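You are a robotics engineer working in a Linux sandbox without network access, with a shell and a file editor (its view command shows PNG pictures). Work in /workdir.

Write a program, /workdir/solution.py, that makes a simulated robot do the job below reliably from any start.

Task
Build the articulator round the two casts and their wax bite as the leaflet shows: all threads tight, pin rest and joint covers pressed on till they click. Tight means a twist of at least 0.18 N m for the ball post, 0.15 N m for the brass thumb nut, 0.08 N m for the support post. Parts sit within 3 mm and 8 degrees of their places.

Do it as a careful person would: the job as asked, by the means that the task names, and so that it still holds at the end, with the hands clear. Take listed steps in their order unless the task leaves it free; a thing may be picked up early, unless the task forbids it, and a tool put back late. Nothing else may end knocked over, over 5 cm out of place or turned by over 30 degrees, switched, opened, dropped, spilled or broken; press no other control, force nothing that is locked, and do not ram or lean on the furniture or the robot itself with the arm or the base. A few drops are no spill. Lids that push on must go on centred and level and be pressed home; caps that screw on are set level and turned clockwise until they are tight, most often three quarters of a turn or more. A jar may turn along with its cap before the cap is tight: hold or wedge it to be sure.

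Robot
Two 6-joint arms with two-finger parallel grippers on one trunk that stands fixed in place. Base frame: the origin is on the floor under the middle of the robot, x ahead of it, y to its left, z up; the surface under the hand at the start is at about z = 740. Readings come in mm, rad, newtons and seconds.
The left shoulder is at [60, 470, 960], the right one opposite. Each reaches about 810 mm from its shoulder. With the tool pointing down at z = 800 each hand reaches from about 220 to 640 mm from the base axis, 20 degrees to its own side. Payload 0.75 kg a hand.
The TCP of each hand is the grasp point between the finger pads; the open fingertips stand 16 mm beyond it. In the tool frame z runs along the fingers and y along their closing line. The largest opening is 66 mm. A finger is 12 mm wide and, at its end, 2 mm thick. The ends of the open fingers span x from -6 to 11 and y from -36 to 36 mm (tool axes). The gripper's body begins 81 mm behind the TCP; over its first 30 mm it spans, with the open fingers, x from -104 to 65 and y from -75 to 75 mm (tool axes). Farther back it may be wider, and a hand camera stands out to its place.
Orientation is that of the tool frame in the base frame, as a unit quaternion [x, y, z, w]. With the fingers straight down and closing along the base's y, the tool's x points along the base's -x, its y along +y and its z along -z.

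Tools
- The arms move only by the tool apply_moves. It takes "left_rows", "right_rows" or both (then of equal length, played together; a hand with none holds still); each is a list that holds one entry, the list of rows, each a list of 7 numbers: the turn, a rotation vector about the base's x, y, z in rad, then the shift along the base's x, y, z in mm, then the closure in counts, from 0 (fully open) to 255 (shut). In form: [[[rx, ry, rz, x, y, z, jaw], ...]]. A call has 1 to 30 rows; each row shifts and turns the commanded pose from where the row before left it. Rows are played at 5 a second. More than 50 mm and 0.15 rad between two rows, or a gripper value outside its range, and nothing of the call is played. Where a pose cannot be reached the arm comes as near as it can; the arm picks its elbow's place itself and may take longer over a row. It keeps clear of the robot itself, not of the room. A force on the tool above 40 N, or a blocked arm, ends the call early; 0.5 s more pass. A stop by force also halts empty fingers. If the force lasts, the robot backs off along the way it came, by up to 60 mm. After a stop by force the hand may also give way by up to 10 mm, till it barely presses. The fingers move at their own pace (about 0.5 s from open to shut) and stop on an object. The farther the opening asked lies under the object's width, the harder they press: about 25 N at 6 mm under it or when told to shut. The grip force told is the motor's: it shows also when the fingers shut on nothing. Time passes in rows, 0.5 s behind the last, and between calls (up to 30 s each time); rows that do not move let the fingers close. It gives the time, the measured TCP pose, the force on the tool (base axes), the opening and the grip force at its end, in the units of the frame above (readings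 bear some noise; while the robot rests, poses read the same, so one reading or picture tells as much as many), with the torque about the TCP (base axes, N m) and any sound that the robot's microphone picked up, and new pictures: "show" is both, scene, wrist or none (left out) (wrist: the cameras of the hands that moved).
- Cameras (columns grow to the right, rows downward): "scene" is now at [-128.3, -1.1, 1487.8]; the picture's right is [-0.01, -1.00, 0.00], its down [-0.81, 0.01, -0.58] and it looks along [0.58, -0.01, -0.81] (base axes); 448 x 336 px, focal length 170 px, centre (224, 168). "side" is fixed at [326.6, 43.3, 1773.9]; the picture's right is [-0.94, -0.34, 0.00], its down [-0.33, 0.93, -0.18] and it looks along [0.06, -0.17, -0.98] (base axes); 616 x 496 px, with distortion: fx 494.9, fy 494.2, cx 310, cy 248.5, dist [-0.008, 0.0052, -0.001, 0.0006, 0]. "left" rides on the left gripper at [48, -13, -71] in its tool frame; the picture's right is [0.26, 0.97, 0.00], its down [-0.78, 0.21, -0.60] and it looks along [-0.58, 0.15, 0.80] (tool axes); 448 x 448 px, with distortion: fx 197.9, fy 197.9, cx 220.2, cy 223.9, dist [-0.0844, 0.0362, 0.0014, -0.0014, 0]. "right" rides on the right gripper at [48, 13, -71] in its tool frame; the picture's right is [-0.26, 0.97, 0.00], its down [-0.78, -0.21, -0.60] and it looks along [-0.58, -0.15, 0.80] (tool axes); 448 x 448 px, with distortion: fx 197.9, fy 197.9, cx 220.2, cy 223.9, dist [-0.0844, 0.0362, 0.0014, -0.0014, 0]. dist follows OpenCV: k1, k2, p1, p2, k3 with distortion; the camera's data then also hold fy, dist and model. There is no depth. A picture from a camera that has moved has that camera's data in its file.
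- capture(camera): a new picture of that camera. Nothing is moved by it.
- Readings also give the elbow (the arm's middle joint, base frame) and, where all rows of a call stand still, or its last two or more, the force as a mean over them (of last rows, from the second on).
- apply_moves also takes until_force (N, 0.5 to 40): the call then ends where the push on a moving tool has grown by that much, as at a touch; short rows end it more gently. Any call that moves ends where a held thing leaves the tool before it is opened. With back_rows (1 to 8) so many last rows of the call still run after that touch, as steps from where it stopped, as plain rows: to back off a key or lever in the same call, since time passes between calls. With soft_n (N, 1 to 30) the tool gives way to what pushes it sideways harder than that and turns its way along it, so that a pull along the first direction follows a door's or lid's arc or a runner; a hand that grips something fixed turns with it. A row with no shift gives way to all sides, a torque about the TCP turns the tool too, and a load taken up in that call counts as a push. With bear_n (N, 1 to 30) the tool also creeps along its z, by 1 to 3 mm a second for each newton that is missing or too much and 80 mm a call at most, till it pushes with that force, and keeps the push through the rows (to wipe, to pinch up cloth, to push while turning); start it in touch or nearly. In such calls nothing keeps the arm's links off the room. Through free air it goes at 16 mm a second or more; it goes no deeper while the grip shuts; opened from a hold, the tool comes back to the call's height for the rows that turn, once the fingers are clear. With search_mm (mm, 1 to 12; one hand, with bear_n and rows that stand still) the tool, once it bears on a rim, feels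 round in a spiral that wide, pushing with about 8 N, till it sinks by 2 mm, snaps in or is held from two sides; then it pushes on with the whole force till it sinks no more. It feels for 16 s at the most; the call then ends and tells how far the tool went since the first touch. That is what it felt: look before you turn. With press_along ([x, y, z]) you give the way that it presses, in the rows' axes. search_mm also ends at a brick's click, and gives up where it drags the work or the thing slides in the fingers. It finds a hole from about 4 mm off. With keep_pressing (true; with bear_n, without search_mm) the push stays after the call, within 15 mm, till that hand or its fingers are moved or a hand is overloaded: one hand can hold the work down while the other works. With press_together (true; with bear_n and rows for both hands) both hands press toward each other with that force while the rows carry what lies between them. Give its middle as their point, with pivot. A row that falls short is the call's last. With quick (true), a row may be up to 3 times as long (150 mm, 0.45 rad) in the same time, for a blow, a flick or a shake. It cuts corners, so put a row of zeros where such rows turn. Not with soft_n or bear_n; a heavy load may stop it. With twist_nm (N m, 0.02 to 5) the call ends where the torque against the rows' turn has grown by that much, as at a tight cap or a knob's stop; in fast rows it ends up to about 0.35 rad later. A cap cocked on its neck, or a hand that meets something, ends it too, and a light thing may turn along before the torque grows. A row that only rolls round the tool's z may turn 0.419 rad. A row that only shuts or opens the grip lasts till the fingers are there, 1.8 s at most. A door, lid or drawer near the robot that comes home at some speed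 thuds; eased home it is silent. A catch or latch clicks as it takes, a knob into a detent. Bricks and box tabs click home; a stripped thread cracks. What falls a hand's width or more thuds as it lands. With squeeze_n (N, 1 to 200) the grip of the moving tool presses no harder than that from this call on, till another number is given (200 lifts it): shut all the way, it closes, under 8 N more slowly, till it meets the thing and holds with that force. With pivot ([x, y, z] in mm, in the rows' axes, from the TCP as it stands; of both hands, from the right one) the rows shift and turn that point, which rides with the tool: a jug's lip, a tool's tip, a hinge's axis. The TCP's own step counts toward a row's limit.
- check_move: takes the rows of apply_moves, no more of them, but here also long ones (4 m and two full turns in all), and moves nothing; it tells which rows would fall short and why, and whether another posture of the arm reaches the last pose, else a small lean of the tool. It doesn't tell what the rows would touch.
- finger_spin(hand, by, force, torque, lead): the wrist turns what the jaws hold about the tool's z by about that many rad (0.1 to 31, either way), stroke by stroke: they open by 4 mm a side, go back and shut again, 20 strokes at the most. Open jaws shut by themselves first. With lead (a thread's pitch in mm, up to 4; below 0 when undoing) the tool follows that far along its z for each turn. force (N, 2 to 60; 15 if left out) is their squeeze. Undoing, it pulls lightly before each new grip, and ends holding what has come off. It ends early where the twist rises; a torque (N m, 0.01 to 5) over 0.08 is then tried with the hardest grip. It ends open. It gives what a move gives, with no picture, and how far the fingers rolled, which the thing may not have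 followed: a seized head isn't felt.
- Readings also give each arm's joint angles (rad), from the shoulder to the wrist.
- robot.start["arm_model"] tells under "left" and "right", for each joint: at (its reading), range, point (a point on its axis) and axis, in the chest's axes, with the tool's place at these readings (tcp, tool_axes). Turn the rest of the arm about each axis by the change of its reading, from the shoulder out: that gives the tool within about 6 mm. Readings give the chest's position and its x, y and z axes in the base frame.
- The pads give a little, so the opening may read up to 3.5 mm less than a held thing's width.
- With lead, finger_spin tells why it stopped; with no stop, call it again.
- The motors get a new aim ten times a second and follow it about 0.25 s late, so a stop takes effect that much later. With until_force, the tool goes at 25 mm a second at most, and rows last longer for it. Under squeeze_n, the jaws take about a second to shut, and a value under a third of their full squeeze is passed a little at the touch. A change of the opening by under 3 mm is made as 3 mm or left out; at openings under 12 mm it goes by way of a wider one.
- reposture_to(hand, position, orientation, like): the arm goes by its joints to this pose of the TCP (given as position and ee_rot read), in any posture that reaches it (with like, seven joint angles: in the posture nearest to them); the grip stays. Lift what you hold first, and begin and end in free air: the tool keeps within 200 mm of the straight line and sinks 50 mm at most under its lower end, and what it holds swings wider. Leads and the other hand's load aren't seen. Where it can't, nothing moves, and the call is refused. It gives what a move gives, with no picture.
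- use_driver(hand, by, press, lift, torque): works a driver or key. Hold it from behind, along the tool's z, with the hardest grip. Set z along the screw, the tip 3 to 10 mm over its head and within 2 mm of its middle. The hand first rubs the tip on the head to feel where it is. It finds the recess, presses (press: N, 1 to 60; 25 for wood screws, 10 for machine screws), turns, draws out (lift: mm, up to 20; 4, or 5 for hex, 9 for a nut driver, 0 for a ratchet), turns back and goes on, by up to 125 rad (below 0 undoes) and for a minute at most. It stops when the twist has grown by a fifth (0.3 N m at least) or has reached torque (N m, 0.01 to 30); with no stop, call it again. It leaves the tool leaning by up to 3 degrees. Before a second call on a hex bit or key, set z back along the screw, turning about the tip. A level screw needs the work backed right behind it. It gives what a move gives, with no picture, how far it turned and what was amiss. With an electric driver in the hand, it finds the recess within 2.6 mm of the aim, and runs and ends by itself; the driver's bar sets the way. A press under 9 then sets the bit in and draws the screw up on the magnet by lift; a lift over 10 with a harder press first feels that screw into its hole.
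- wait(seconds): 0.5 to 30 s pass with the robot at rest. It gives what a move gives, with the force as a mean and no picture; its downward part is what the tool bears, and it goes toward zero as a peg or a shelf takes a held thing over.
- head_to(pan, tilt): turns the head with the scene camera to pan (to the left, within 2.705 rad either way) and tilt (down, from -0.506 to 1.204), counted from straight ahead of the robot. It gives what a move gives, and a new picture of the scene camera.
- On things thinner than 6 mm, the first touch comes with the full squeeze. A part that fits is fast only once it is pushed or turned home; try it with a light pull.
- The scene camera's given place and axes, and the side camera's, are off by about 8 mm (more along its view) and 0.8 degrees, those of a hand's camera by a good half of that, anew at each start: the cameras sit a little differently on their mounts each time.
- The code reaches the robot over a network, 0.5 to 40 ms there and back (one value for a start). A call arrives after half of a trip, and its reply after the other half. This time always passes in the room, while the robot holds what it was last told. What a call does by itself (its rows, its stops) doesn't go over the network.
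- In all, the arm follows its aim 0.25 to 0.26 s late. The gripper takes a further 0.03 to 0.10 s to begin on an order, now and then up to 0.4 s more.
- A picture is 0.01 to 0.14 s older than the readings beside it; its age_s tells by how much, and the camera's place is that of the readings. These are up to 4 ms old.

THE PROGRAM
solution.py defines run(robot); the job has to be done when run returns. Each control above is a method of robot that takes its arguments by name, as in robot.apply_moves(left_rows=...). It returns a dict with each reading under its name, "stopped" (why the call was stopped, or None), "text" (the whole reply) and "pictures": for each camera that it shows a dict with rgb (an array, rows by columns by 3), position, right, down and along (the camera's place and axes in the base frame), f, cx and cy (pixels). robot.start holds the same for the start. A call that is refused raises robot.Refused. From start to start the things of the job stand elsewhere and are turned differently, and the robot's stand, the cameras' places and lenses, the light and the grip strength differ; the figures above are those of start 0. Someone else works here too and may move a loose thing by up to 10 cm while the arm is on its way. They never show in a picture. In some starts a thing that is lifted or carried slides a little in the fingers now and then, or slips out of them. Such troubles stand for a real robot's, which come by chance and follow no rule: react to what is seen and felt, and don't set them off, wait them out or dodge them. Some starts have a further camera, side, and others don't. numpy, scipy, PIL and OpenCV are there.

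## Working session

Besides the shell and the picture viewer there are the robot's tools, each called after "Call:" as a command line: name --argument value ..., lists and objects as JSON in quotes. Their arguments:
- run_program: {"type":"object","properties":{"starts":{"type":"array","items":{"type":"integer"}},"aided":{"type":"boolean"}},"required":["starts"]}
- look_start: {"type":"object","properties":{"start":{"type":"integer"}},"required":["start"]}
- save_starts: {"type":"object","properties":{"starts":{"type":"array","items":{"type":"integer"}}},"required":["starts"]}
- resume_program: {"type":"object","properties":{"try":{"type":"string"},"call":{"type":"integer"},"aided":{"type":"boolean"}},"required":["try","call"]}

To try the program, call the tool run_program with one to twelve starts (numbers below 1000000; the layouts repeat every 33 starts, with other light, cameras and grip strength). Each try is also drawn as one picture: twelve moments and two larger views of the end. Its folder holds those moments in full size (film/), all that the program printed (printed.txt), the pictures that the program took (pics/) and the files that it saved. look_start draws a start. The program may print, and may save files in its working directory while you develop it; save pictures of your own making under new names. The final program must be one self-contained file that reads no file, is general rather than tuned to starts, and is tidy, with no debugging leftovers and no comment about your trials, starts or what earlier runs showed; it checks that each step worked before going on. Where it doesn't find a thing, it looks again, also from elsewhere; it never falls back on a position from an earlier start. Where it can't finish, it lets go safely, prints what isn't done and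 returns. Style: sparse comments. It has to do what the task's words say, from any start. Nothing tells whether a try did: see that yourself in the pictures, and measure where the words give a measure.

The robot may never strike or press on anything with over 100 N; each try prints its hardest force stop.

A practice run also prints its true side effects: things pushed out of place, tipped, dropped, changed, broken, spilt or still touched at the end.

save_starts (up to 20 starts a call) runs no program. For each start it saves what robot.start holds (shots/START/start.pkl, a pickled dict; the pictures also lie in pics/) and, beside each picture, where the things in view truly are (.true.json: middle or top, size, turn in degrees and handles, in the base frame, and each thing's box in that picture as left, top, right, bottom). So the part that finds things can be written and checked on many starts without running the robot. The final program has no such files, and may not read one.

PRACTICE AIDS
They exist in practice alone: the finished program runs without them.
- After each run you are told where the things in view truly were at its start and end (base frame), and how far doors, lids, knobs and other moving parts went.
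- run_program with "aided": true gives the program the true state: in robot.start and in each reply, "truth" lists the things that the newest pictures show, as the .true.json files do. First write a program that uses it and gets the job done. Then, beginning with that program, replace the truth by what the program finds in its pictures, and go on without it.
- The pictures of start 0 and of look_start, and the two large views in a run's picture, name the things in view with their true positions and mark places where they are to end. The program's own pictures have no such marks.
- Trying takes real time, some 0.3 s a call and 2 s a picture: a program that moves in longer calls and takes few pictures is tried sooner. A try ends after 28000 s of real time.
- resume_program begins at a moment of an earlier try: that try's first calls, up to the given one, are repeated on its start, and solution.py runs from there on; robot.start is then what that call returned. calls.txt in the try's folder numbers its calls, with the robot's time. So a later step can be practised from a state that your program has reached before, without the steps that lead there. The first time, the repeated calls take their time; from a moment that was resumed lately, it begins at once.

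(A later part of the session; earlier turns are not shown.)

```bash
cd /workdir && wc -l src/*.py && cat mk.sh && cat ed.py && cat src/k_job.py
```

```text
   116 src/a_geometry.py
    91 src/b_solids.py
   101 src/c_parts.py
   263 src/d_picture.py
   133 src/e_arm.py
   312 src/f_belief.py
   230 src/g_finder.py
   180 src/h_planner.py
   160 src/i_rig.py
   189 src/j_handling.py
   502 src/k_job.py
  2277 total
cat src/[a-z]_*.py devtail.py $1 > solution.py && python -c "import runpy;runpy.run_path('solution.py')['run']"
def sub(f,a,b):
    f='/workdir/src/'+f if '/' not in f and f[1]=='_' else f
    s=open(f).read();assert a in s,(f,a[:60]);open(f,'w').write(s.replace(a,b))
def span(f,a,b,new):
    f='/workdir/src/'+f if '/' not in f and f[1]=='_' else f
    s=open(f).read();i=s.index(a);j=len(s) if b is None else s.index(b,i);open(f,'w').write(s[:i]+new+s[j:])


# ---------------------------------------------------------------- the job

# In the leaflet's order: the part, what guides it, its place on the base and its way down once it has entered.
Step = namedtuple('Step', 'kind on seat entry')
STEPS = [Step(kind, on, shift(x, y, z), entry) for kind, on, x, y, z, entry in [
    ('rest', 'base', 0, NOSE_Y, 14.6, 8.5),
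    ('pillar', 'base', -ROD_X, ROD_Y, 14.6, 93.5), ('pillar', 'base', ROD_X, ROD_Y, 14.6, 93.5),
    ('bar', 'base', 0, ROD_Y, 84.6, 23.5),
    ('ball', 'base', -ROD_X, ROD_Y, 97, 11), ('ball', 'base', ROD_X, ROD_Y, 97, 11),
    ('green', 'base', 0, 0, 15, 5), ('plaster', 'green', 0, 0, 25, 5), ('lower', 'plaster', 0, 0, 42, 5),
    ('wax', 'lower', 0, -1.2, 61.5, 5), ('upper', 'lower', 0, 0, 69, 5), ('plaster', 'upper', 0, 0, 93, 5),
    ('red', 'plaster', 0, 0, 110, 5), ('arm', 'base', 0, 0, 120, 22),
    ('nut', 'red', 0, 0, 130, 12), ('support', 'arm', 0, ROD_Y, 130, 9), ('pin', 'arm', 0, NOSE_Y, 31, 109),
    ('cover', 'arm', -ROD_X, ROD_Y, 130, 6), ('cover', 'arm', ROD_X, ROD_Y, 130, 6)]]
TWISTS = {'ball': 0.18, 'nut': 0.15, 'support': 0.08}
PITCH, ROLL_STIFFNESS, ROLL_FRICTION = 1.25, 12.5, 0.045
STACK_BEARING = 15  # Pressed with this force, the stack of casts does not turn along with the nut.
PROUD = {'rest': 2.5, 'cover': 2.5, 'ball': 4, 'nut': 7.2, 'support': 4}
STACK = ('green', 'plaster', 'lower', 'wax', 'upper', 'red')
FRAME = ('rest', 'pillar', 'bar', 'ball')
LEVERS = {'bar': 55, 'arm': 70, 'wax': 25, 'upper': 25, 'green': 12, 'plaster': 12, 'lower': 12, 'red': 12}
BASE_HULL = Solid('blue', mirrored([(24, -85), (72, 49), (72, 81)]), -999, 999)
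THREAD_REACH, NOSE_REACH = 565, 680


def seat_of(body):
    return next(step.seat for step in STEPS if step.kind == body.kind)


def reaches(T):
    """For a base at pose T: from the right shoulder to the farthest thread, and from the left one to the nose."""
    threads = carry(T, [(-ROD_X, ROD_Y, 0), (ROD_X, ROD_Y, 0), (0, 0, 0)]) - SHOULDER['right']
    return np.hypot(*threads.T[:2]).max(), np.hypot(*(carry(T, (0, NOSE_Y, 0)) - SHOULDER['left'])[:2])


def trailer_way(start, first, length, last, axle=shift(y=57)):
    """Poses of a part that is swung by its nose, drawn straight and swung again, none of which twists the grip."""
    way = [start]
    for swing, draw in ((first, 0), (0, length), (last, 0)):
        count = int(np.ceil(abs(swing) / 0.2 + draw / 40))
        for _ in range(count):
            way.append(way[-1] @ axle @ turn(Z, swing / count) @ shift(y=-draw / count) @ inv(axle))
    return way


class Job(Handling):
    def __init__(self, robot):
        super().__init__(robot)
        self.seated, self.doubts = {}, []

    @property
    def base(self):
        return next(body for body in self.belief.bodies if body.kind == 'base')

    def loose(self, kind=None):
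        return [body for body in self.belief.bodies if body not in (self.base, *self.seated) and kind in (None, body.kind)]

    @staticmethod
    def base_gap(way, points):
        """How near each point comes to the base on its way, with more room asked round its rods at the end."""
        gaps = [(carry(inv(T), points) @ BASE_HULL.normals.T - BASE_HULL.offsets).max(1) for T in way[1:]]
        rods = carry(way[-1], [(-ROD_X, ROD_Y, 0), (ROD_X, ROD_Y, 0)])
        return np.min(gaps + [np.linalg.norm((points - rod)[:, :2], axis=1) - 40 for rod in rods], 0)

    def on_bench(self, points):
        cells = np.rint((points[:, :2] - BENCH[0]) / 10).astype(int).clip(0, np.array(self.bench.shape) - 1)
        return self.bench[cells[:, 0], cells[:, 1]].all()

    def in_the_way(self, way):
        return [body for body in self.loose() if self.base_gap(way, carry(body.pose, body.shape.cloud[::9])).min() < 14]

    def walled_in(self, frame, T):
        """The parts that would be hard to grip once the frame stands at pose T."""
        def cost(body, also):
            picks = Planner(self.belief, body, also=also, skip=self.belief.bodies).picks(self.arms['right'], body.pose, body.kind in SCREWED)
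            return min((pick[0] for pick in picks), default=99)

        near = [body for body in self.loose() if np.linalg.norm((body.pose - T)[:2, 3]) < 240 and body.kind != 'arm']
        return [body for body in near if cost(body, frame) > cost(body, []) + 3.5]

    def base_way(self):
        """The way for the base to a place in reach of both arms, that disturbs the fewest parts."""
        found = []
        for first, length, last in product(range(-20, 21, 10), range(0, 241, 20), range(-40, 11, 10)):
            way = trailer_way(self.base.pose, first * DEG, length, last * DEG)
            threads, nose = reaches(way[-1])
            if threads < THREAD_REACH - 12 and nose < NOSE_REACH - 20 and self.on_bench(carry(way[-1], BASE_HULL.corners)):
                blocking = sum(1 if body.kind == 'ball' else 2 for body in self.in_the_way(way))
                found.append((blocking + max(nose - 590, 0) / 50 + length / 300 + (abs(first) + abs(last)) / 80, way))
        if not found:
            raise Trouble('no place for the base')
        return min(found, key=itemgetter(0))[1]

    def place_base(self):
        """Draws the base by its pin rest to where the right arm can stand upright over every thread."""
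        base, rest, right = self.base, next(iter(self.seated)), self.arms['right']
        grid = np.pad(BENCH_GRID.reshape(-1, 2), ((0, 0), (0, 1)))
        while (np.array(reaches(base.pose)) > (THREAD_REACH, NOSE_REACH)).any():
            way = self.base_way()
            self.note('base goal', None, None, way[-1][:2, 3], yaw_of(way[-1]) / DEG, [b.kind for b in self.in_the_way(way)])
            frame = [carry(way[-1] @ step.seat, SHAPES[step.kind].cloud) for step in STEPS[:6]]
            frame.append(carry(way[-1], base.shape.cloud))
            for _ in range(10):
                blocking = self.in_the_way(way) or self.walled_in(frame, way[-1])
                if not blocking:
                    break
                keep_clear = grid[self.base_gap(way, grid) < 14, :2]
                if not self.stage(blocking[0], way[-1] @ seat_of(blocking[0]), keep_clear, frame):
                    self.make_room(blocking[0], keep_clear, frame)

            def choose():
                planner = Planner(self.belief, rest)
                return planner.plan(right, planner.picks(right, rest.pose), way[-1] @ rest.local)

            if self.pick(rest, choose, lift=0) is None:
                raise Trouble('the base is out of reach')
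            self.belief.hand_over(rest, base, spread())
            self.belief.hand_over(base, right, spread())
            right.held = base
            self.tow(right, [base.pose] + way[1:])
            self.locate(base)

    def towing(self, body, seat):
        """A plan that draws the upper arm by its boss to where the right hand can take it by its middle."""
        boss, middle, right = Planner(self.belief, body, ARM_BOSS), Planner(self.belief, body), self.arms['right']
        picks = {arm: boss.picks(arm, body.pose) for arm in self.arms.values()}
        others, found = cKDTree(middle.points[:, :2]), []
        for first, length, last in product(range(-30, 61, 15), range(0, 211, 30), range(0, 61, 20)):
            way = trailer_way(body.pose, first * DEG, length, last * DEG)
            swept = np.vstack([carry(T, body.shape.cloud[::11]) for T in way[-1:] + way[1:]])
            if others.query(swept[:, :2])[0].min() > 14 and self.on_bench(carry(way[-1], body.shape.corners)):
                if onward := middle.plan(right, middle.picks(right, way[-1]), seat):
                    found.append((onward.cost + length / 150 + (abs(first) + last) / 60, way))
        for _, way in sorted(found, key=itemgetter(0)):
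            if plans := [plan for arm in picks if (plan := boss.plan(arm, picks[arm], way[-1]))]:
                return min(plans, key=itemgetter(0))._replace(way=way)
        return None

    def draw_near(self, body, seat):
        plan = self.pick(body, lambda: self.towing(body, seat), lift=0)
        if plan:
            self.tow(plan.arm, [body.pose] + plan.way[1:])
        return bool(plan)

    def make_room(self, body, keep_clear=NOWHERE, also=()):
        """Takes away the nearest neighbour of a part that the fingers can't get at."""
        def distance(other):
            return np.linalg.norm((other.pose - body.pose)[:2, 3])

        for other in sorted(self.loose(), key=distance)[1:4]:
            around = np.vstack([keep_clear, *(circle(r, *body.pose[:2, 3]) for r in np.arange(35, distance(other) + 45, 20))])
            if other.kind not in HOLDERS and not other.fallen and distance(other) < 160:
                if self.stage(other, self.base.pose @ seat_of(other), around, also):
                    return
        raise Trouble(f'the {body.kind} cannot be got at')

    def stand_up(self, body):
        """Turns a part that has fallen upright again."""
        def choose():
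            ends = [Handle(0, 0, body.shape.height, 1)] * int(body.shape.height < 45)
            plans = (Righting(self.belief, body, handle).next_move(self.belief.arms, self.bench) for handle in [None, *ends])
            return next(filter(None, plans), None)

        for _ in range(8):
            self.examine(body)
            if body.pose[2, 2] > 0.97:
                body.fallen = False
                return
            if plan := self.pick(body, choose, lift=45):
                self.put_down(plan.arm, plan.way[-1])
            else:
                self.make_room(body)
        raise Trouble(f'the {body.kind} could not be stood up again')

    def fetch(self, step, body):
        """Takes the part for a step in hand, by way of a free spot where no grip suits both ends."""
        def choose():
            planner, upright = Planner(self.belief, body), step.kind in SCREWED
            plans = [planner.plan(arm, planner.picks(arm, body.pose, upright), self.base.pose @ step.seat, step.entry + 20)
                     for arm in self.arms.values()]
            return min(filter(None, plans), key=itemgetter(0), default=None)

        for _ in range(5):
            if plan := self.pick(body, choose, lift=step.entry + 15 if body.parent is self.base else 60 if step.kind == 'pin' else 45):
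                return plan
            seat = self.base.pose @ step.seat
            if not (step.kind == 'arm' and self.draw_near(body, seat) or self.stage(body, seat)):
                self.make_room(body)
        raise Trouble(f'the {step.kind} is out of reach')

    def goal(self, step, spin):
        """Where the part belongs, going by where the part that guides it has come to sit."""
        if step.on == 'base':
            return self.base.pose @ step.seat @ spin
        guide = [body for body in self.seated if body.kind == step.on][-1]
        return guide.pose @ inv(self.seated[guide]) @ step.seat @ spin

    def offset(self, body, goal):
        """How far the part is off its goal: sideways at its worst point, and upward."""
        miss = between(goal, body.pose)
        return np.linalg.norm(miss[:2]) + abs(miss[5]) * LEVERS.get(body.kind, 0), miss[2]

    def steer(self, arm, step, spin, height, **options):
        """Moves the held part to this height over its seat. Tells how far aside and how high it then is."""
        body = arm.held
        self.go(arm, self.tool_for(body, self.goal(step, spin), height), **options)
        self.note('over' if options.get('look') else 'in', arm, body, *self.offset(body, self.goal(step, spin)), float(height))
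        if body.lost or self.base.lost:
            raise Trouble(f'lost sight of the {body.kind} over its seat')
        return self.offset(body, self.goal(step, spin))

    def sink(self, arm, step, spin, ledge):
        """Lets the part down past a ledge till it is home or rests on something. Returns its height."""
        proud = PROUD.get(step.kind, 0)
        depths = {max(depth, proud - 4.5) for depth in (ledge - 3.5, ledge - 7, *np.arange(ledge - 13, -13, -8))}
        for depth in sorted(depths, reverse=True):
            _, height = self.steer(arm, step, spin, depth, pace=1.5 if depth > ledge - 14 else 3, last=1.5, free=False)
            if step.kind == 'pillar' and step.entry - 18 < height < step.entry - 8:
                self.set_jaws(arm, 0, squeeze_n=LIGHT_GRIP)  # Held lightly, it lines itself up with its rod.
            sliding = step.kind == 'pillar' and height < step.entry - 8
            if height < proud + 0.8 or height > depth + (12 if sliding else 3.6 if depth < ledge - 4 else 6):
                break
        return height

    def insert(self, arm, step, spin):
        """Lets the held part down onto its seat. Where it catches, it is lifted and aimed anew, a little aside."""
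        body, ledge, proud = arm.held, step.entry, PROUD.get(step.kind, 0)
        self.travel(arm, self.tool_for(body, self.goal(step, spin), ledge + 18))
        for attempt in range(8):
            free, reach = ledge == step.entry, max(attempt - 1, 0) ** 0.5
            twist = (-1) ** attempt * reach * DEG * (2.5 if step.kind in STACK else 0.3)
            aim = spin @ pose(rot(Z * twist), rot(Z * 2.4 * attempt) @ X * 0.55 * reach)
            for tolerance in (0.5, 0.6, 0.7, 0.85, 1.0, 1.3)[:None if free else 2]:
                if self.steer(arm, step, aim, ledge + 5, pace=5, look=True, free=free)[0] < tolerance * (2 if step.kind == 'pin' else 1):
                    break
            height = self.sink(arm, step, aim, ledge)
            if height < proud + min(3, (step.entry - proud) / 2):
                return
            ledge = step.entry if height > step.entry - 4 or attempt % 3 == 2 else height
            self.belief.loosen(body, spread(0.3, 0.7, 0.3, 0.5))
            self.belief.swing(body, 1 * (step.kind in HOLDERS))
            self.shake(0.25)
            self.steer(arm, step, aim, ledge + 9 if ledge == step.entry else ledge + 4, pace=5, last=2, free=False)
        if step.kind == 'red':
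            body.local, body.home = body.local @ turn(Z, np.pi / 2), body.home @ turn(Z, np.pi / 2)
        raise Trouble(f'the {step.kind} would not go on')

    def over(self, arm, body, height):
        """The upright tool pose, turned as the hand now is, with the fingertips this high on the part's axis."""
        R = downward(yaw_of(arm.pose @ turn(Y, np.pi)))
        return pose(R, carry(body.pose, (0, 0, height)) - R @ FINGERTIPS)

    def twist(self, arm):
        """The clockwise torque on the tool, from the reading and from the wrist's lag, less the wrist's friction."""
        told = self.reply[arm.side + '_ft_torque'][2]
        if arm.command is not None:
            told = (told + ROLL_STIFFNESS * wrap((joints_for(arm.side, arm.command) - arm.q)[5])) / 2
        return told - ROLL_FRICTION

    def orbit(self, arm, body, angles):
        """Joint readings that turn a gripped part clockwise by these angles, down its thread."""
        centre = body.pose[:3, 3]
        start = shift(*-centre) @ arm.pose
        path = [arm.joints_at(shift(*centre - Z * PITCH * a / (2 * np.pi)) @ turn(Z, -a) @ start) for a in angles]
        if any(q is None for q in path):
            raise Trouble(f'the {body.kind} is out of reach')
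        return path

    def stroke(self, arm, body, bearing):
        """Turns the part as far as the wrist goes, bearing on it. Tells whether it came to a stop."""
        path = self.orbit(arm, body, np.arange(0.13, 2.7 - arm.q[5], 0.13))
        if bearing > 5:
            self.push(arm, arm.q, bearing, rows=3)
        for some in np.array_split(path, len(path) // 22 + 1):
            self.sync(arm)
            ended = self.play(arm, arm.rows_for(some, arm.jaw, bearing) + self.still(arm, 2), twist_nm=0.06 + 0.004 * bearing)
            self.note('stroke', arm, body, arm.q[5], self.twist(arm))
            if not ended or self.twist(arm) > 0.08 + 0.004 * bearing:
                return True
        return False

    def roll(self, arm, angle, pace, look=False):
        """Turns the wrist alone."""
        self.sync(arm)
        count = int(abs(angle) / pace) + 1
        arm.command = arm.command @ turn(Z, angle)
        self.play(arm, [[*map(float, arm.command[:3, 2] * angle / count), 0, 0, 0, arm.jaw]] * count + self.still(arm, 2), look)

    def regrip(self, arm, body, angle):
        """Lets go of a screwed part and takes it anew with the wrist at this angle."""
        handle = HANDLES[body.kind]
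        for _ in range(3):
            self.push(arm, arm.q, 0, rows=2)
            self.set_jaws(arm, handle.width + 22)
            self.go(arm, self.over(arm, body, handle.tips + 11), pace=6, last=3)
            self.shake(1)
            self.belief.loosen(body, spread(0, 0.7))
            self.roll(arm, angle - arm.q[5], 0.4, look=True)
            self.look(arm)
            for tolerance in (1.0, 1.3, 1.6):
                if self.base.lost:
                    raise Trouble(f'lost sight of the base under the {body.kind}')
                self.go(arm, self.over(arm, body, handle.tips), pace=5, look=True)
                if np.linalg.norm(between(arm.pose, self.over(arm, body, handle.tips))[:3]) < tolerance:
                    break
            self.set_jaws(arm, 0)
            self.note('regrip', arm, body)
            if abs(arm.width + 1 - handle.width) < 2:
                return
        raise Trouble(f'the {body.kind} could not be gripped')

    def tighten(self, arm, needed, bearing):
        """Winds the wrist up against the part in small steps. Returns the twist that it reached."""
        if bearing:
            self.push(arm, arm.q, bearing, rows=3)
        twists = [0]
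        while len(twists) < 15 and np.mean(twists[-2:]) < 1.15 * needed + 0.035:
            self.roll(arm, min(0.014 + 0.002 * len(twists), 0.03), 0.1)
            twists.append(self.twist(arm))
        self.note('tighten', arm, None, np.array(twists) * 100)
        return np.sort(twists)[-2:].mean()

    def shake(self, size):
        """Allows for the base's sliding and for the play of the keys, which adds up toward the top of the stack."""
        play, shares = size * spread(1, 0, 0, 2.5), {}
        for body in self.belief.bodies:
            if body.parent is self.base and body.kind not in FRAME:
                shares[body] = np.diag(play * min(body.local[2, 3] / 110, 1) * (1, 1, 0, 0, 0, body.kind in STACK))
                self.belief.loosen(body, 0.35 * play)
        self.belief.loosen_together(shares)
        self.belief.loosen(self.base, size * spread(1.5, 0, 0, 1.5))

    def drive(self, arm, body):
        """Turns the gripped part in until it stops, and then tight. Tells whether the twist was felt."""
        needed, bearing, twists = TWISTS[body.kind], STACK_BEARING * (body.kind == 'nut'), [0]
        for _ in range(14):
            stopped = self.stroke(arm, body, max(bearing, 4))
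            if not stopped and body.local[2, 3] > seat_of(body)[2, 3] + 0.8:
                body.local = shift(z=-0.7) @ body.local
            self.regrip(arm, body, 0 if stopped else -2.7)
            if stopped:
                if body.kind == 'nut': self.note('square', arm, [b for b in self.seated if b.kind == 'plaster'][-1])
                twists.append(self.tighten(arm, needed, bearing))
            if twists[-1] > needed + 0.025 or np.sum(np.array(twists) > 0.7 * needed) > 2:
                break
        self.push(arm, arm.q, 0, rows=2)
        return twists[-1] > needed

    def press(self, arm, forces):
        """Presses down harder and harder, till something clicks."""
        for force in forces:
            if self.clicked or arm.command is None or arm.force[2] > 33:
                break
            self.push(arm, arm.q, force)
            self.note('push', arm, None, force, arm.pose[:3, 3])
        self.push(arm, arm.q, 0, rows=3)

    def press_home(self, arm, body):
        """Presses on a cap with shut fingertips."""
        top = body.shape.height
        self.set_jaws(arm, 0)
        for height in (12, 4):
            self.go(arm, self.over(arm, body, top + height), look=True)
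        self.go(arm, self.over(arm, body, top - 4), pace=1.5, last=1.5, free=False)
        self.press(arm, (6, 12, 17, 21, 24, 27))
        self.belief.loosen(body, spread(0.3, 2))
        self.shake(0.4)
        self.go(arm, shift(z=25) @ arm.pose, last=4)
        self.set_jaws(arm, 45, look=True)
        return self.look(arm)

    def sits(self, view, body, step, spin):
        """Whether the part that was just left is on its seat. In doubt it is looked at from other sides."""
        arm, above = view.arm, view.arm.pose
        for swing in (0, 0.7, -0.7):
            T = pose(rot(Z * swing) @ above[:3, :3], above[:3, 3] + 15 * Z)
            if swing and Planner(self.belief, body).cost(arm, T, 0) < np.inf:
                view = self.travel(arm, T)
            if body.fit is not None and body.fit < 0.45:
                view.recover(body)
            else:
                body.lost = False
            aside, height = self.offset(body, self.goal(step, spin))
            self.note('sits', arm, body, aside, height, body.lost)
            if not body.lost and aside < 5 and height < PROUD.get(step.kind, 0) * (step.kind in CAPS) + 3.3:
                return True
        if body.lost and not self.seek(body, 4):
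            self.belief.reset(body, self.base, step.seat @ spin, spread(0.5, 1, 0.5, 2))
            body.lost = False
            return True
        return False

    def bring(self, step, body):
        """Brings the part to its seat and keeps hold of it. Returns the arm and the part's spin."""
        if 0 < len(self.seated) < 5:
            self.place_base()
        plan = self.fetch(step, body)
        self.clicked = False
        try:
            self.insert(plan.arm, step, plan.spin)
        except Trouble:
            if plan.arm.held is None and self.offset(body, self.goal(step, plan.spin))[0] < 5:
                self.belief.reset(body, self.base, shift(z=PROUD.get(step.kind, 0)) @ step.seat @ plan.spin, spread(1, 2, 1, 2))
            raise
        return plan.arm, plan.spin

    def set_on(self, step, body):
        """One attempt at a part that is laid or pressed on. Returns its pose on the base."""
        arm, spin = self.bring(step, body)
        if step.kind in CAPS:
            self.press(arm, (8, 13, 17))
        self.shake(0.4)
        view = self.release(arm, self.base)
        for _ in range(3):
            if not self.sits(view, body, step, spin):
                raise Trouble(f'the {step.kind} does not sit')
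            if step.kind not in CAPS or self.clicked:
                break
            view = self.press_home(arm, body)
        if step.kind in CAPS and not self.clicked:
            self.doubts.append(f'the {step.kind} did not click')
        self.note('SEATED', arm, body, *self.offset(body, self.goal(step, spin)))
        return step.seat @ spin

    def screw_on(self, step, body):
        """One attempt at a screwed part, which may stand on its thread already. Returns its pose on the base."""
        arm = self.arms['right']
        if body.parent is not self.base:
            holder, spin = self.bring(step, body)
            self.belief.hand_over(body, self.base, spread(0.3, 1, 0.5, 0))
            start = inv(self.base.pose) @ shift(z=PROUD[step.kind]) @ self.goal(step, spin)
            self.belief.expect(body, self.base, start, spread(0.3, 1, 0.3, 90))
            if holder is not arm or tilt_of(arm.pose) > 5 * DEG:
                self.release(holder, self.base)
        if arm.held is None:
            self.give_way(arm)
            arm.jaw = jaw_for(HANDLES[step.kind].width + 22)
            self.travel(arm, pose(downward(0.7), carry(body.pose, (0, 0, 60))))
            self.regrip(arm, body, -2.7)
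        arm.held = None
        if not self.drive(arm, body):
            self.doubts.append(f'the {step.kind} may not be tight')
        arm.held = body
        self.shake(0.4)
        self.release(arm, self.base)
        self.note('SEATED', arm, body, *self.offset(body, self.goal(step, np.eye(4))))
        return step.seat @ turn(Z, yaw_of(body.local))

    def withdraw(self, step):
        """Lifts the hands out of the work and puts what they hold back where it came from."""
        for arm in self.arms.values():
            body = arm.held
            if body is self.base or body is not None and body.pose[2, 3] < TABLE + 4:
                self.release(arm, Bench)
            elif body is not None:
                clear = (self.base.pose @ step.seat)[2, 3] + step.entry + 12 - body.pose[2, 3]
                self.go(arm, self.raised(arm, shift(z=np.clip(clear, 3, step.entry + 15)) @ arm.pose, 0), pace=5, last=2, look=True)
                self.put_down(arm, body.home)
            elif way_length(arm.pose, PARKED[arm.side]) > 40:
                self.sync(arm)
                self.set_jaws(arm, min(arm.width + 12, OPEN))
                self.go(arm, self.raised(arm, shift(z=40) @ arm.pose, 0), last=4)

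    def fit(self, step):
        body = min(self.loose(step.kind), key=lambda body: np.linalg.norm(body.pose[:3, 3] - SHOULDER['right']))
        for attempts_left in reversed(range(4)):
            try:
                self.locate(self.base)
                self.locate(body)
                for part in self.loose():
                    if part.fallen and part.parent is Bench:
                        self.stand_up(part)
                self.seated[body] = (self.screw_on if step.kind in SCREWED else self.set_on)(step, body)
                break
            except Trouble as trouble:
                self.note('TROUBLE', None, body, trouble)
                with suppress(Trouble):
                    self.withdraw(step)
                if not attempts_left:
                    raise trouble
        self.belief.loosen(body, spread(0.2, 2, 1, 0))
        self.belief.expect(body, self.base, self.seated[body], spread(0.6, 0.2, 0.2, 3))

    def park(self):
        for arm in self.arms.values():
            with suppress(Trouble):
                if arm.held is None and way_length(arm.pose, PARKED[arm.side]) > 40:
                    self.travel(arm, PARKED[arm.side], look=False)


def run(robot):
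    job = Job(robot)
    try:
        job.survey()
        for step in STEPS:
            job.fit(step)
    except (Trouble, robot.Refused) as trouble:
        job.doubts.append(f'{trouble}; not fitted: ' + ', '.join(step.kind for step in STEPS[len(job.seated):]))
    job.park()
    print('Not done: ' + '; '.join(job.doubts) if job.doubts else 'The articulator is built.')
```

```bash
cd /workdir && cat src/j_handling.py
```

```text
# ---------------------------------------------------------------- picking up and putting down

SURVEY = [('right', 360, -480, 0, 0), ('right', 520, -450, 0, 0), ('right', 570, -400, 0, 25), ('right', 490, -190, 0, 20),
          ('right', 400, -150, 0, 0), ('left', 390, 110, 0, 0), ('left', 500, 150, 0, 15)]
MORE_VIEWS = [('right', x, y, yaw, 10) for yaw in (-50, 50) for x, y in ((330, -400), (500, -540), (530, -330), (420, -160))]
MORE_VIEWS += [('left', x, y, -45, 20) for x, y in ((330, 0), (480, 40), (500, 260), (350, 260))]
LIGHT_GRIP, FULL_GRIP = 4, 200


class Handling(Rig):
    def note(self, *a):
        pass

    def give_way(self, arm):
        """Parks the other arm before this one sets to work."""
        for other in self.arms.values():
            if other is not arm and other.held is None and way_length(other.pose, PARKED[other.side]) > 40:
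                other.jaw = 0
                self.travel(other, PARKED[other.side], look=False)

    def complete(self):
        kinds = [body.kind for body in self.belief.bodies if not body.lost]
        return all(kinds.count(kind) == count for kind, count in COUNTS.items())

    def look_from(self, side, x, y, yaw, lean):
        arm = self.arms[side]
        self.give_way(arm)
        arm.jaw = 0
        self.search(self.travel(arm, pose(downward(yaw * DEG, lean * DEG), (x, y, TABLE + 210))))

    def survey(self):
        for side in ('right', 'left'):
            arm = self.arms[side]
            arm.mount = fit_mount(arm.mount, [(Picture(self.reply['pictures'][side]), arm.width)])
        self.search(self.look(self.arms['right']))
        for view in SURVEY:
            self.look_from(*view)
        for view in MORE_VIEWS:
            if not self.complete():
                self.look_from(*view)
        self.bench = cv2.morphologyEx(np.uint8(self.bench), cv2.MORPH_CLOSE, np.ones((13, 13)), borderValue=0) > 0
        if not self.complete():
            raise Trouble('some parts were not found')
        self.belief.fixtures = [HOLDERS[body.kind].cloud + (*body.pose[:2, 3], TABLE)
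                                for body in self.belief.bodies if body.kind in HOLDERS]

    def seek(self, body, most=None):
        """Looks round until a lost part is found again, beginning near its last place. Tells whether it was."""
        near = sorted(SURVEY + MORE_VIEWS, key=lambda view: np.linalg.norm(body.pose[:2, 3] - view[1:3]))
        for view in near[:most]:
            if body.lost:
                self.look_from(*view)
        return not body.lost

    def locate(self, body):
        if not self.seek(body):
            raise Trouble(f'the {body.kind} was not found again')

    def examine(self, body):
        """Looks from close by at a part that has fallen, to see which way up it is."""
        for swing in (0, 0.8, -0.8):
            self.locate(body)
            middle = carry(body.pose, Z * body.shape.height / 2)
            arm = min(self.arms.values(), key=lambda arm: np.linalg.norm(middle - SHOULDER[arm.side]))
            x, y, _ = middle - SHOULDER[arm.side]
            R = downward(np.arctan2(y, x), np.clip(np.hypot(x, y) - 500, 0, 160) / 4 * DEG) @ rot(Z * swing)
            T, points = pose(R, middle - 70 * R[:, 2]), Planner(self.belief, None).points
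            arm.jaw = 0
            while self.room(arm, self.raised(arm, T, 0), points) < 18:
                T = T @ shift(z=-10)
            self.give_way(arm)
            view = self.travel(arm, self.raised(arm, T, 0))
            body.lost = True
            self.search(view)
            self.note('examined', arm, body, np.arccos(body.pose[2, 2]) / DEG, body.lost)
            if not body.lost:
                return
        self.locate(body)

    def pick(self, body, choose, lift=30):
        """Takes hold of a part by the plan that `choose` makes for it as it then stands."""
        for _ in range(5):
            self.locate(body)
            plan, planned = choose(), body.pose
            if plan is None:
                return None
            arm = plan.arm
            self.give_way(arm)
            arm.jaw = jaw_for(min(plan.handle.width + 16, OPEN))
            view = self.travel(arm, self.raised(arm, shift(z=40) @ planned @ plan.grip, 0))
            self.search(view)
            if body.kind in BOSSES and not body.lost:
                view.spin(body)
            self.note('hover', arm, body)
            if body.lost or way_length(planned, body.pose) > 40 or np.linalg.norm(between(planned, body.pose)[:3]) > 8:
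                continue
            if self.grasp(plan, body):
                if lift:
                    self.belief.loosen(body, spread(0.1, 0.1, 0.3, 0.3))
                    self.belief.swing(body, 2 * (body.kind in HOLDERS))
                    view = self.go(arm, shift(z=lift) @ arm.pose, pace=8, last=2, look=True)
                    if body.kind in BOSSES:
                        view.spin(body, 0.3)
                    self.note('lifted', arm, body)
                return plan
        raise Trouble(f'the {body.kind} could not be gripped')

    def grasp(self, plan, body):
        arm = plan.arm
        self.go(arm, shift(z=min(body.shape.height - plan.handle.tips + 5, 20)) @ body.pose @ plan.grip, look=True)
        for tolerance in (0.7, 0.9, 1.2, 1.6, 2.2):
            if body.lost:
                break
            self.go(arm, body.pose @ plan.grip, pace=6, look=True)
            miss = between(arm.pose, body.pose @ plan.grip)
            self.note('aim', arm, body, miss)
            if not body.lost and np.linalg.norm(miss[:3] * (1, 1, 0.6)) < tolerance * (1 if body.kind in SCREWED else 1.6):
                self.set_jaws(arm, 0, look=True, squeeze_n=LIGHT_GRIP if body.kind == 'wax' else FULL_GRIP)
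                self.belief.loosen(body, spread(0.7, 0.05, 0.15, 1.5))
                self.look(arm)
                self.note('shut', arm, body)
                if abs(arm.width + 1.5 - plan.handle.width) < 4.5:
                    body.home = body.pose if body.parent is Bench and not body.fallen else body.home
                    self.belief.hand_over(body, arm, spread(0.05, 0.05, 0.1, 0.1))
                    arm.held = body
                    return True
                self.set_jaws(arm, min(plan.handle.width + 16, OPEN))
                break
        self.go(arm, shift(z=40) @ arm.pose, last=4, look=True)
        return False

    def tool_for(self, body, goal, height=0.0):
        return shift(z=height) @ goal @ inv(body.local)

    def release(self, arm, onto, rise=45):
        """Opens the hand, rises and looks at what it has left there."""
        body, arm.held = arm.held, None
        self.belief.hand_over(body, onto, spread(0.6, 1.0, 1.0, 1.5))
        if onto is Bench and body.pose[2, 3] < TABLE + 4:
            level = pose(rot(Z * yaw_of(body.pose)), [*body.pose[:2, 3], TABLE])
            self.belief.expect(body, Bench, level, spread(9, 0.1, 0.1, 9))
        self.set_jaws(arm, min(arm.width + 12, OPEN))
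        return self.go(arm, self.raised(arm, shift(z=rise) @ arm.pose, 0), last=4, look=True)

    def put_down(self, arm, goal):
        body = arm.held
        socket = goal[2, 3] > TABLE + 3
        self.travel(arm, self.tool_for(body, goal, 50 if socket else 14))
        self.go(arm, self.tool_for(body, goal, 44 if socket else 4), pace=5, last=1)
        self.go(arm, self.tool_for(body, goal, -3), pace=2, last=2, free=False)
        self.note('down', arm, body)
        self.release(arm, Bench)
        self.note('left', arm, body)

    def tow(self, arm, way):
        """Slides the held part over the bench through these poses."""
        body, path = arm.held, []
        for A, B in zip(way, way[1:]):
            path += self.straight(arm, self.tool_for(body, A), self.tool_for(body, B), 7, 7)
        self.belief.loosen(body, spread(1, 0.5, 0.5, 1.5))
        self.follow(arm, path, look=True, free=False)
        self.note('tow', arm, body)
        self.release(arm, Bench)

    def staging(self, body, seat, keep_clear=NOWHERE, also=()):
        """A plan that takes a part to a free spot, from which the right arm can bring it to its seat."""
        planner, later, right = Planner(self.belief, body), Planner(self.belief, body, also=also), self.arms['right']
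        picks = {arm: planner.picks(arm, body.pose) for arm in self.arms.values()}
        found = []
        for cost, spot in planner.free_spots(self.bench, keep_clear):
            if len(found) >= 8:
                break
            if np.linalg.norm((spot[:3, 3] - SHOULDER['right'])[:2]) > (560 if body.kind in SCREWED else 640):
                continue
            plans = [plan for arm in picks if (plan := planner.plan(arm, picks[arm], spot))]
            onward = plans and later.plan(right, later.picks(right, spot, body.kind in SCREWED), seat)
            if onward:
                plan = min(plans, key=itemgetter(0))
                found.append(plan._replace(cost=cost + plan.cost + 2 * onward.cost, way=[spot @ plan.spin]))
        return min(found, key=itemgetter(0), default=None)

    def stage(self, body, *arguments):
        """Takes a part to a free spot. Tells whether it could."""
        plan = self.pick(body, lambda: self.staging(body, *arguments))
        if plan:
            self.put_down(plan.arm, plan.way[-1])
        return bool(plan)
```

```bash
cd /workdir && cat src/i_rig.py src/h_planner.py
```

```text
# ---------------------------------------------------------------- moving and looking

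PARKED = {'left': pose(downward(-0.3), [330, 330, 1000]), 'right': pose(downward(), [360, -480, 980])}


def jaw_for(opening):
    return int(np.clip(round(255 * (1 - opening / OPEN)), 0, 255))


def way_length(A, B):
    step = between(A, B)
    return max(np.linalg.norm(step[:3]), 260 * np.linalg.norm(step[3:]))


def eased(length, pace, last):
    """Shares of a way for rows that speed up to `pace` mm and slow down to `last` mm."""
    done, step, shares = 0, pace / 4, []
    while done < length - 1e-6:
        step = min(pace, 2 * step, max((length - done) / 2, last))
        done = min(done + step, length)
        shares.append(done / length)
    return shares or [1]


class Rig:
    """The robot's calls, with the belief kept up to date."""

    def __init__(self, robot):
        self.robot, self.reply, self.active, self.clicked = robot, robot.start, None, False
        self.arms = {side: Arm(side, robot.start) for side in SHOULDER}
        self.belief = Belief(list(self.arms.values()))
        self.bench = np.zeros(BENCH_GRID.shape[:2], bool)

    def call(self, name, **arguments):
        self.reply = getattr(self.robot, name)(**arguments)
        self.clicked |= any(sound in self.reply.get('heard', '') for sound in ('snap', 'click'))
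        for arm in self.arms.values():
            before = arm.q
            arm.read(self.reply)
            self.belief.fade(arm, before)
        return self.reply

    def sync(self, arm):
        """Makes the commanded pose known again, where a stop of either arm may have shifted it."""
        if arm.command is None or arm is not self.active:
            T = chain(arm.side, (arm.lead(arm.q, 0) + arm.lead(arm.q, 1)) / 2)[0]
            self.call('reposture_to', hand=arm.side, position=T[:3, 3].tolist(),
                      orientation=Rotation.from_matrix(T[:3, :3]).as_quat().tolist())
            arm.command, self.active = T, arm

    def play(self, arm, rows, picture=False, **options):
        """Plays the rows and tells whether all of them ran."""
        for first in range(0, len(rows), 30):
            show = {'show': 'wrist'} if picture and first + 30 >= len(rows) else {}
            self.call('apply_moves', **{arm.side + '_rows': [rows[first:first + 30]]}, **show, **options)
            stopped = self.reply['stopped']
            if stopped:
                arm.command = None
                self.call('wait', seconds=1)
            if arm.held is not None and (arm.width < 5 or 'left the tool' in str(stopped)):
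                self.let_slip(arm)
            if arm.command is None:
                return False
        return True

    def let_slip(self, arm):
        """Notes that the held part is gone from the hand and lies somewhere below."""
        body, arm.held = arm.held, None
        floor = body.home[2, 3] if np.linalg.norm((body.pose - body.home)[:2, 3]) < 12 else TABLE
        self.belief.reset(body, Bench, pose(rot(Z * yaw_of(body.pose)), [*body.pose[:2, 3], floor]), spread(5, 0.1, 0.1, 5))
        body.lost, body.fallen = True, body.kind in ROUND
        raise Trouble(f'the {body.kind} slipped out')

    def still(self, arm, count):
        return [[0, 0, 0, 0, 0, 0, arm.jaw]] * count

    def straight(self, arm, A, B, pace, last):
        path = [arm.joints_at(moved(A, between(A, B) * share)) for share in eased(way_length(A, B), pace, last)]
        if any(q is None for q in path):
            raise Trouble('out of reach')
        return path

    def follow(self, arm, path, look=False, free=True):
        """Runs through joint readings. In free air, what it misses by at the end teaches it the joints' lag."""
        self.sync(arm)
        if not self.play(arm, arm.rows_for(path, arm.jaw) + self.still(arm, 2), look):
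            raise Trouble('a move was stopped')
        if free:
            arm.learn_lag(path[-1])
        return self.look(arm) if look else None

    def go(self, arm, T, pace=15, last=0.5, look=False, free=True):
        return self.follow(arm, self.straight(arm, arm.pose, T, pace, last), look, free)

    def push(self, arm, q, force, rows=5, look=False):
        """Aims the joints so far past q that the tool presses straight down there with about this force."""
        self.sync(arm)
        aim = arm.lead(q + arm.give(q, force), arm.give(q, 1) < 0 if force else arm.heading)
        start, end = arm.command, chain(arm.side, aim)[0]
        steps = [row for share in np.linspace(0, 1, rows + 1)[1:]
                 for row in arm.rows_to(moved(start, between(start, end) * share), arm.jaw)]
        self.play(arm, steps + self.still(arm, 3), look)

    def look(self, arm):
        if arm.side not in self.reply['pictures']:
            self.reply['pictures'].update(self.robot.capture(camera=arm.side)['pictures'])
        view = View(self.belief, arm, Picture(self.reply['pictures'].pop(arm.side)))
        view.track()
        for body in self.belief.bodies:
            if body.lost and body.fit is not None:
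                view.recover(body)
        return view

    def search(self, view):
        finder = Finder(view)
        finder.find_missing()
        self.bench |= finder.bare_bench()

    @staticmethod
    def raised(arm, T, height):
        """The pose at that height, drawn toward the shoulder as far as the reach demands."""
        T = shift(z=max(height - T[2, 3], 0)) @ T
        inward = unit((SHOULDER[arm.side] - T[:3, 3]) * (1, 1, 0))
        while (q := arm.joints_at(T)) is None or q[2] < 0.5:
            T = pose(p=3 * inward) @ T
        return T

    def travel(self, arm, T, look=True, pace=36):
        """Goes up, across and down to a pose, no higher than the parts on the way demand."""
        points = Planner(self.belief, arm.held).points
        start, arm.command = arm.pose, None
        for height in max(start[2, 3], T[2, 3]) + np.arange(0, 201, 20):
            A, B = self.raised(arm, start, height), self.raised(arm, T, height)
            a, b = arm.joints_at(A), arm.joints_at(B)
            length = max(way_length(A, B), 330 * np.abs(b - a).max())
            across = [a + (b - a) * share for share in eased(length, pace, 3)]
            if all(self.room(arm, arm.pose_at(q), points) > np.clip(5 + way / 5, 0, 22) for q in across
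                   if (way := np.linalg.norm(q - a) / np.linalg.norm(b - a + 1e-9) * length) < length - 1):
                break
        path = (self.straight(arm, start, A, 30, 8) if way_length(start, A) > 2 else []) + across
        path += self.straight(arm, B, T, 25, 1.5) if way_length(B, T) > 0.5 else [b]
        return self.follow(arm, path, look)

    @staticmethod
    def room(arm, T, points):
        points = points[np.linalg.norm(points - T[:3, 3], axis=1) < 270]
        room = min(hand_clearance(T, OPEN * (1 - arm.jaw / 255) if arm.held is None else arm.width, points),
                   T[2, 3] - TABLE - 20, carry(T, PALM.corners)[:, 2].min() - TABLE)
        if arm.held is not None:
            shape, where = arm.held.shape, T @ arm.held.local
            local = carry(inv(where), points)
            room = min(room, np.maximum(shape.low - local, local - shape.high).max(1).min(initial=99),
                       where[2, 3] - TABLE)
        return room

    def set_jaws(self, arm, opening, look=False, **options):
        arm.jaw = jaw_for(opening)
        self.play(arm, self.still(arm, 4), look, **options)


# ---------------------------------------------------------------- choosing grips and free spots

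Handle = namedtuple('Handle', 'y tips width turns')
HANDLES = {
    'rest': Handle(0, 4, 34, 1), 'pillar': Handle(0, 48, 20, 1),
    'bar': Handle(0, 3, 24, 1), 'ball': Handle(0, 4.5, 25.5, 1), 'green': Handle(0, 2.5, 56, 12),
    'plaster': Handle(6, 5, 58, 2), 'lower': Handle(6, 3.5, 58, 2), 'wax': Handle(10, 2.5, 58, 2),
    'upper': Handle(6, 13, 58, 2), 'red': Handle(0, 2.5, 56, 12), 'arm': Handle(28, 2.5, 27, 2),
    'support': Handle(0, 7, 18, 1), 'nut': Handle(0, 5.5, 29.5, 1), 'pin': Handle(0, 114, 16, 1),
    'cover': Handle(0, 4.5, 25.5, 1),
}
ARM_BOSS = Handle(NOSE_Y, 12, 19.6, 24)
NOWHERE = np.zeros((0, 2))
SETTLES_FROM = {'pin': [0], 'pillar': [0], 'support': [0, 12]}
LEANS = np.array([0, 10, -10, 18, -20, 26, 33, 40, 46]) * DEG
HAND_CORNERS = np.vstack([PALM.corners, carry(shift(y=33), FINGERS[1].corners), carry(shift(y=-33), FINGERS[-1].corners)])


def spins(kind):
    """The turns that leave a part alike."""
    count = 24 if kind in ROUND else 2 if kind in ('bar', 'green', 'red') else 1
    return [turn(Z, 2 * np.pi * k / count) for k in range(count)]


def hand_clearance(T, opening, points):
    local = carry(inv(T), points)
    local = local[(np.abs(local - (-20, 0, -110)) < (115, 105, 160)).all(1)]
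    folded = np.c_[local[:, 0], np.abs(local[:, 1]) - opening / 2, local[:, 2]]
    return min(FINGERS[1].distance(folded[local[:, 2] > -100]), PALM.distance(local[local[:, 2] < -30]), 30)


def behind_bench(T):
    """How far the hand reaches into the space where the leaflet leans, behind the parts."""
    corners = carry(T, HAND_CORNERS)
    return (corners[:, 0] - 0.42 * (corners[:, 2] - TABLE)).max() - max(655, T[0, 3] + 22)


Plan = namedtuple('Plan', 'cost arm handle grip spin way', defaults=[None] * 5)


class Planner:
    """Works on the parts as they stand now, for the moving of one of them."""

    def __init__(self, belief, body, handle=None, also=(), skip=()):
        self.belief, self.body, self.handle = belief, body, handle or body and HANDLES[body.kind]
        clouds = [carry(other.pose, other.shape.cloud) for other in belief.bodies
                  if other not in (body, *skip) and not isinstance(other.parent, Arm)]
        self.points = np.vstack([*clouds, *belief.fixtures, *also, np.zeros((1, 3))])

    def cost(self, arm, T, lift):
        """What speaks against this tool pose and the way straight up from it."""
        cost = 0
        for pose_ in (T, shift(z=lift) @ T):
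            q = arm.joints_at(pose_)
            if q is None or (q < JOINT_MIN).any() or (q > JOINT_MAX).any():
                return np.inf
            cost += 0.1 * q[5] ** 2 + 0.15 * q[3] ** 2 + 4 * max(0.95 - q[2], 0) + 2 * max(0.6 - q[4], 0)
        if behind_bench(T) > 0 or carry(T, PALM.corners)[:, 2].min() < TABLE + 8:
            return np.inf
        near = self.points[np.linalg.norm(self.points - T[:3, 3], axis=1) < 260]
        above = near[near[:, 2] > carry(T, (3, 0, 16))[2] + 1.5]
        opening = min(self.handle.width + 16, OPEN)
        room = min(hand_clearance(shift(z=h) @ T, opening, above) for h in np.arange(0, lift + 30, 15))
        return np.inf if room < 1.5 else cost + 12 / room

    def best_spin(self, arm, T, grip, lift):
        return min(((self.cost(arm, T @ spin @ grip, lift), spin) for spin in spins(self.body.kind)), key=itemgetter(0))

    def grips(self, upright):
        """Tool poses in the part's frame, with what speaks against each."""
        kind, handle = self.body.kind, self.handle
        for lean, k in product(LEANS[:1 if upright else None], range(handle.turns)):
            R = downward(2 * np.pi * k / handle.turns + np.pi / 2 * (kind != 'bar'), lean)
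            height = handle.tips + 5 * np.cos(lean) + 5.5 * abs(np.sin(lean))
            grip = pose(R, [0, handle.y, height] - R @ PAD)
            if PALM.distance(carry(inv(grip), self.body.shape.corners)) > 5:
                yield grip, 4 * abs(lean) + 3 * (k and handle.turns == 2)

    def picks(self, arm, start, upright=False):
        """The grips that can be taken on the part at this pose, each with its cost and the spin that suits it."""
        found = []
        for grip, cost in self.grips(upright):
            extra, spin = self.best_spin(arm, start, grip, 40)
            if extra < np.inf:
                found.append((cost + extra, grip, spin))
        return found

    def plan(self, arm, picks, goal, lift=40):
        """The best way to bring the part to the goal with one of these picks, or None."""
        best = Plan(np.inf)
        for cost, grip, spin in picks:
            if cost < best.cost:
                extra, goal_spin = self.best_spin(arm, goal, grip, lift)
                if cost + extra < best.cost:
                    best = Plan(cost + extra, arm, self.handle, spin @ grip, goal_spin @ inv(spin))
        return best if best.arm else None

    def free_spots(self, bench, keep_clear):
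        """Poses on bare bench that leave room round the part, with a cost for being cramped or far."""
        body, tree = self.body, cKDTree(np.vstack([self.points[:, :2], keep_clear]))
        outline = body.shape.cloud[::5] * (1, 1, 0)
        spots = []
        for yaw in yaw_of(body.pose) + np.array([0] if body.kind in ROUND else [0, -25, 25, -50, 50]) * DEG:
            offsets = carry(turn(Z, yaw), outline)[:, :2]
            for place in BENCH_GRID[::2, ::2][bench[::2, ::2]]:
                cells = np.rint((place + offsets - BENCH[0]) / 10).astype(int).clip(0, np.array(bench.shape) - 1)
                if bench[cells[:, 0], cells[:, 1]].all():
                    room = tree.query(place + offsets)[0].min()
                    if room > 14:
                        way = np.linalg.norm(place - body.pose[:2, 3]) + 60 * abs(yaw - yaw_of(body.pose))
                        spots.append((60 / min(room, 45) + way / 150, pose(rot(Z * yaw), [*place, TABLE])))
        return sorted(spots, key=lambda spot: spot[0])


class Righting(Planner):
    """Plans for a round part that has fallen over: the fingers close level and may lean any way to its axis."""

    def grips(self, upright):
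        if self.handle is not HANDLES[self.body.kind]:
            yield pose(rot(X * np.pi / 2), Z * self.handle.width / 2) @ pose(p=-PAD), 0
            return
        for lean in np.arange(-180, 180, 8) * DEG:
            R = downward(np.pi / 2, lean)
            yield pose(R, Z * (self.handle.tips + 3) - R @ PAD), 0

    def cost(self, arm, T, lift):
        lower_tip = carry(T, FINGERTIPS)[2] - abs(T[2, 1]) * (self.handle.width / 2 + 10)
        if abs(T[2, 1]) > (0.3 if lower_tip > TABLE + 2 else 0.132) or T[2, 2] > -0.45:
            return np.inf
        return super().cost(arm, T, lift) + 3 * tilt_of(T) ** 2 + 10 * abs(T[2, 1])

    def poses(self, place, tilt):
        """The part resting at that place with this tilt, turned every way that keeps it clear of the others."""
        shape = self.body.shape
        near = self.points[np.linalg.norm(self.points - place, axis=1) < 120]
        for yaw in np.arange(0, 360, 30 if tilt % 180 else 360) * DEG:
            T = resting(shape, yaw, tilt * DEG, place[2])
            T = shift(*(place - carry(T, Z * shape.height / 2))[:2]) @ T
            if not tilt or shape.distance(carry(inv(T), near)) > 12:
                yield T

    def to_any(self, picks, goals):
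        plans = [plan._replace(way=[goal @ plan.spin]) for goal in goals for arm in picks
                 if (plan := self.plan(arm, picks[arm], goal))]
        return min(plans, key=itemgetter(0), default=None)

    def first_of(self, picks, tilts, places):
        plans = (self.to_any(picks, self.poses(place, tilt)) for tilt, place in product(tilts, places))
        return next(filter(None, plans), None) if any(picks.values()) else None

    def roomy_places(self, bench):
        """Places spread over the bench, those with most room and at the right arm's easiest reach first."""
        tree = cKDTree(self.points[:, :2])
        places = [spot[:3, 3] for _, spot in self.free_spots(cv2.erode(np.uint8(bench), np.ones((9, 9))) > 0, NOWHERE)]
        places.sort(key=lambda place: abs(np.linalg.norm((place - SHOULDER['right'])[:2]) - 420) / 5
                    - min(tree.query(place[:2])[0], 70))
        chosen = []
        for place in places:
            if all(np.linalg.norm(place - other) > 50 for other in chosen):
                chosen.append(place)
        return chosen[:24]

    def next_move(self, arms, bench):
        """A plan that stands the part up, or lays it where that can be done next, or just where there is more room."""
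        body, places = self.body, self.roomy_places(bench)
        home, tilts = [body.home[:3, 3]] * (body.kind == 'pin'), SETTLES_FROM.get(body.kind, (0, 15, 30))
        picks = {arm: self.picks(arm, body.pose) for arm in arms}
        if plan := self.first_of(picks, tilts, home or places):
            return plan
        sidewise = Righting(self.belief, body)
        for place in places if any(picks.values()) else ():
            for T in self.poses(place, 90 if body.pose[2, 2] > -0.9 else 110):
                if plan := self.to_any(picks, [T]):
                    later = T @ turn(X, (LYING[body.kind].tilts[-1] - 90) * DEG)
                    if sidewise.first_of({arm: sidewise.picks(arm, later) for arm in arms}, tilts, home or [place]):
                        return plan
        better = [place for place in places[:8] if np.linalg.norm(place - body.pose[:3, 3]) > 60]
        return self.first_of(picks, [round(np.arccos(body.pose[2, 2]) / DEG)], better)
```

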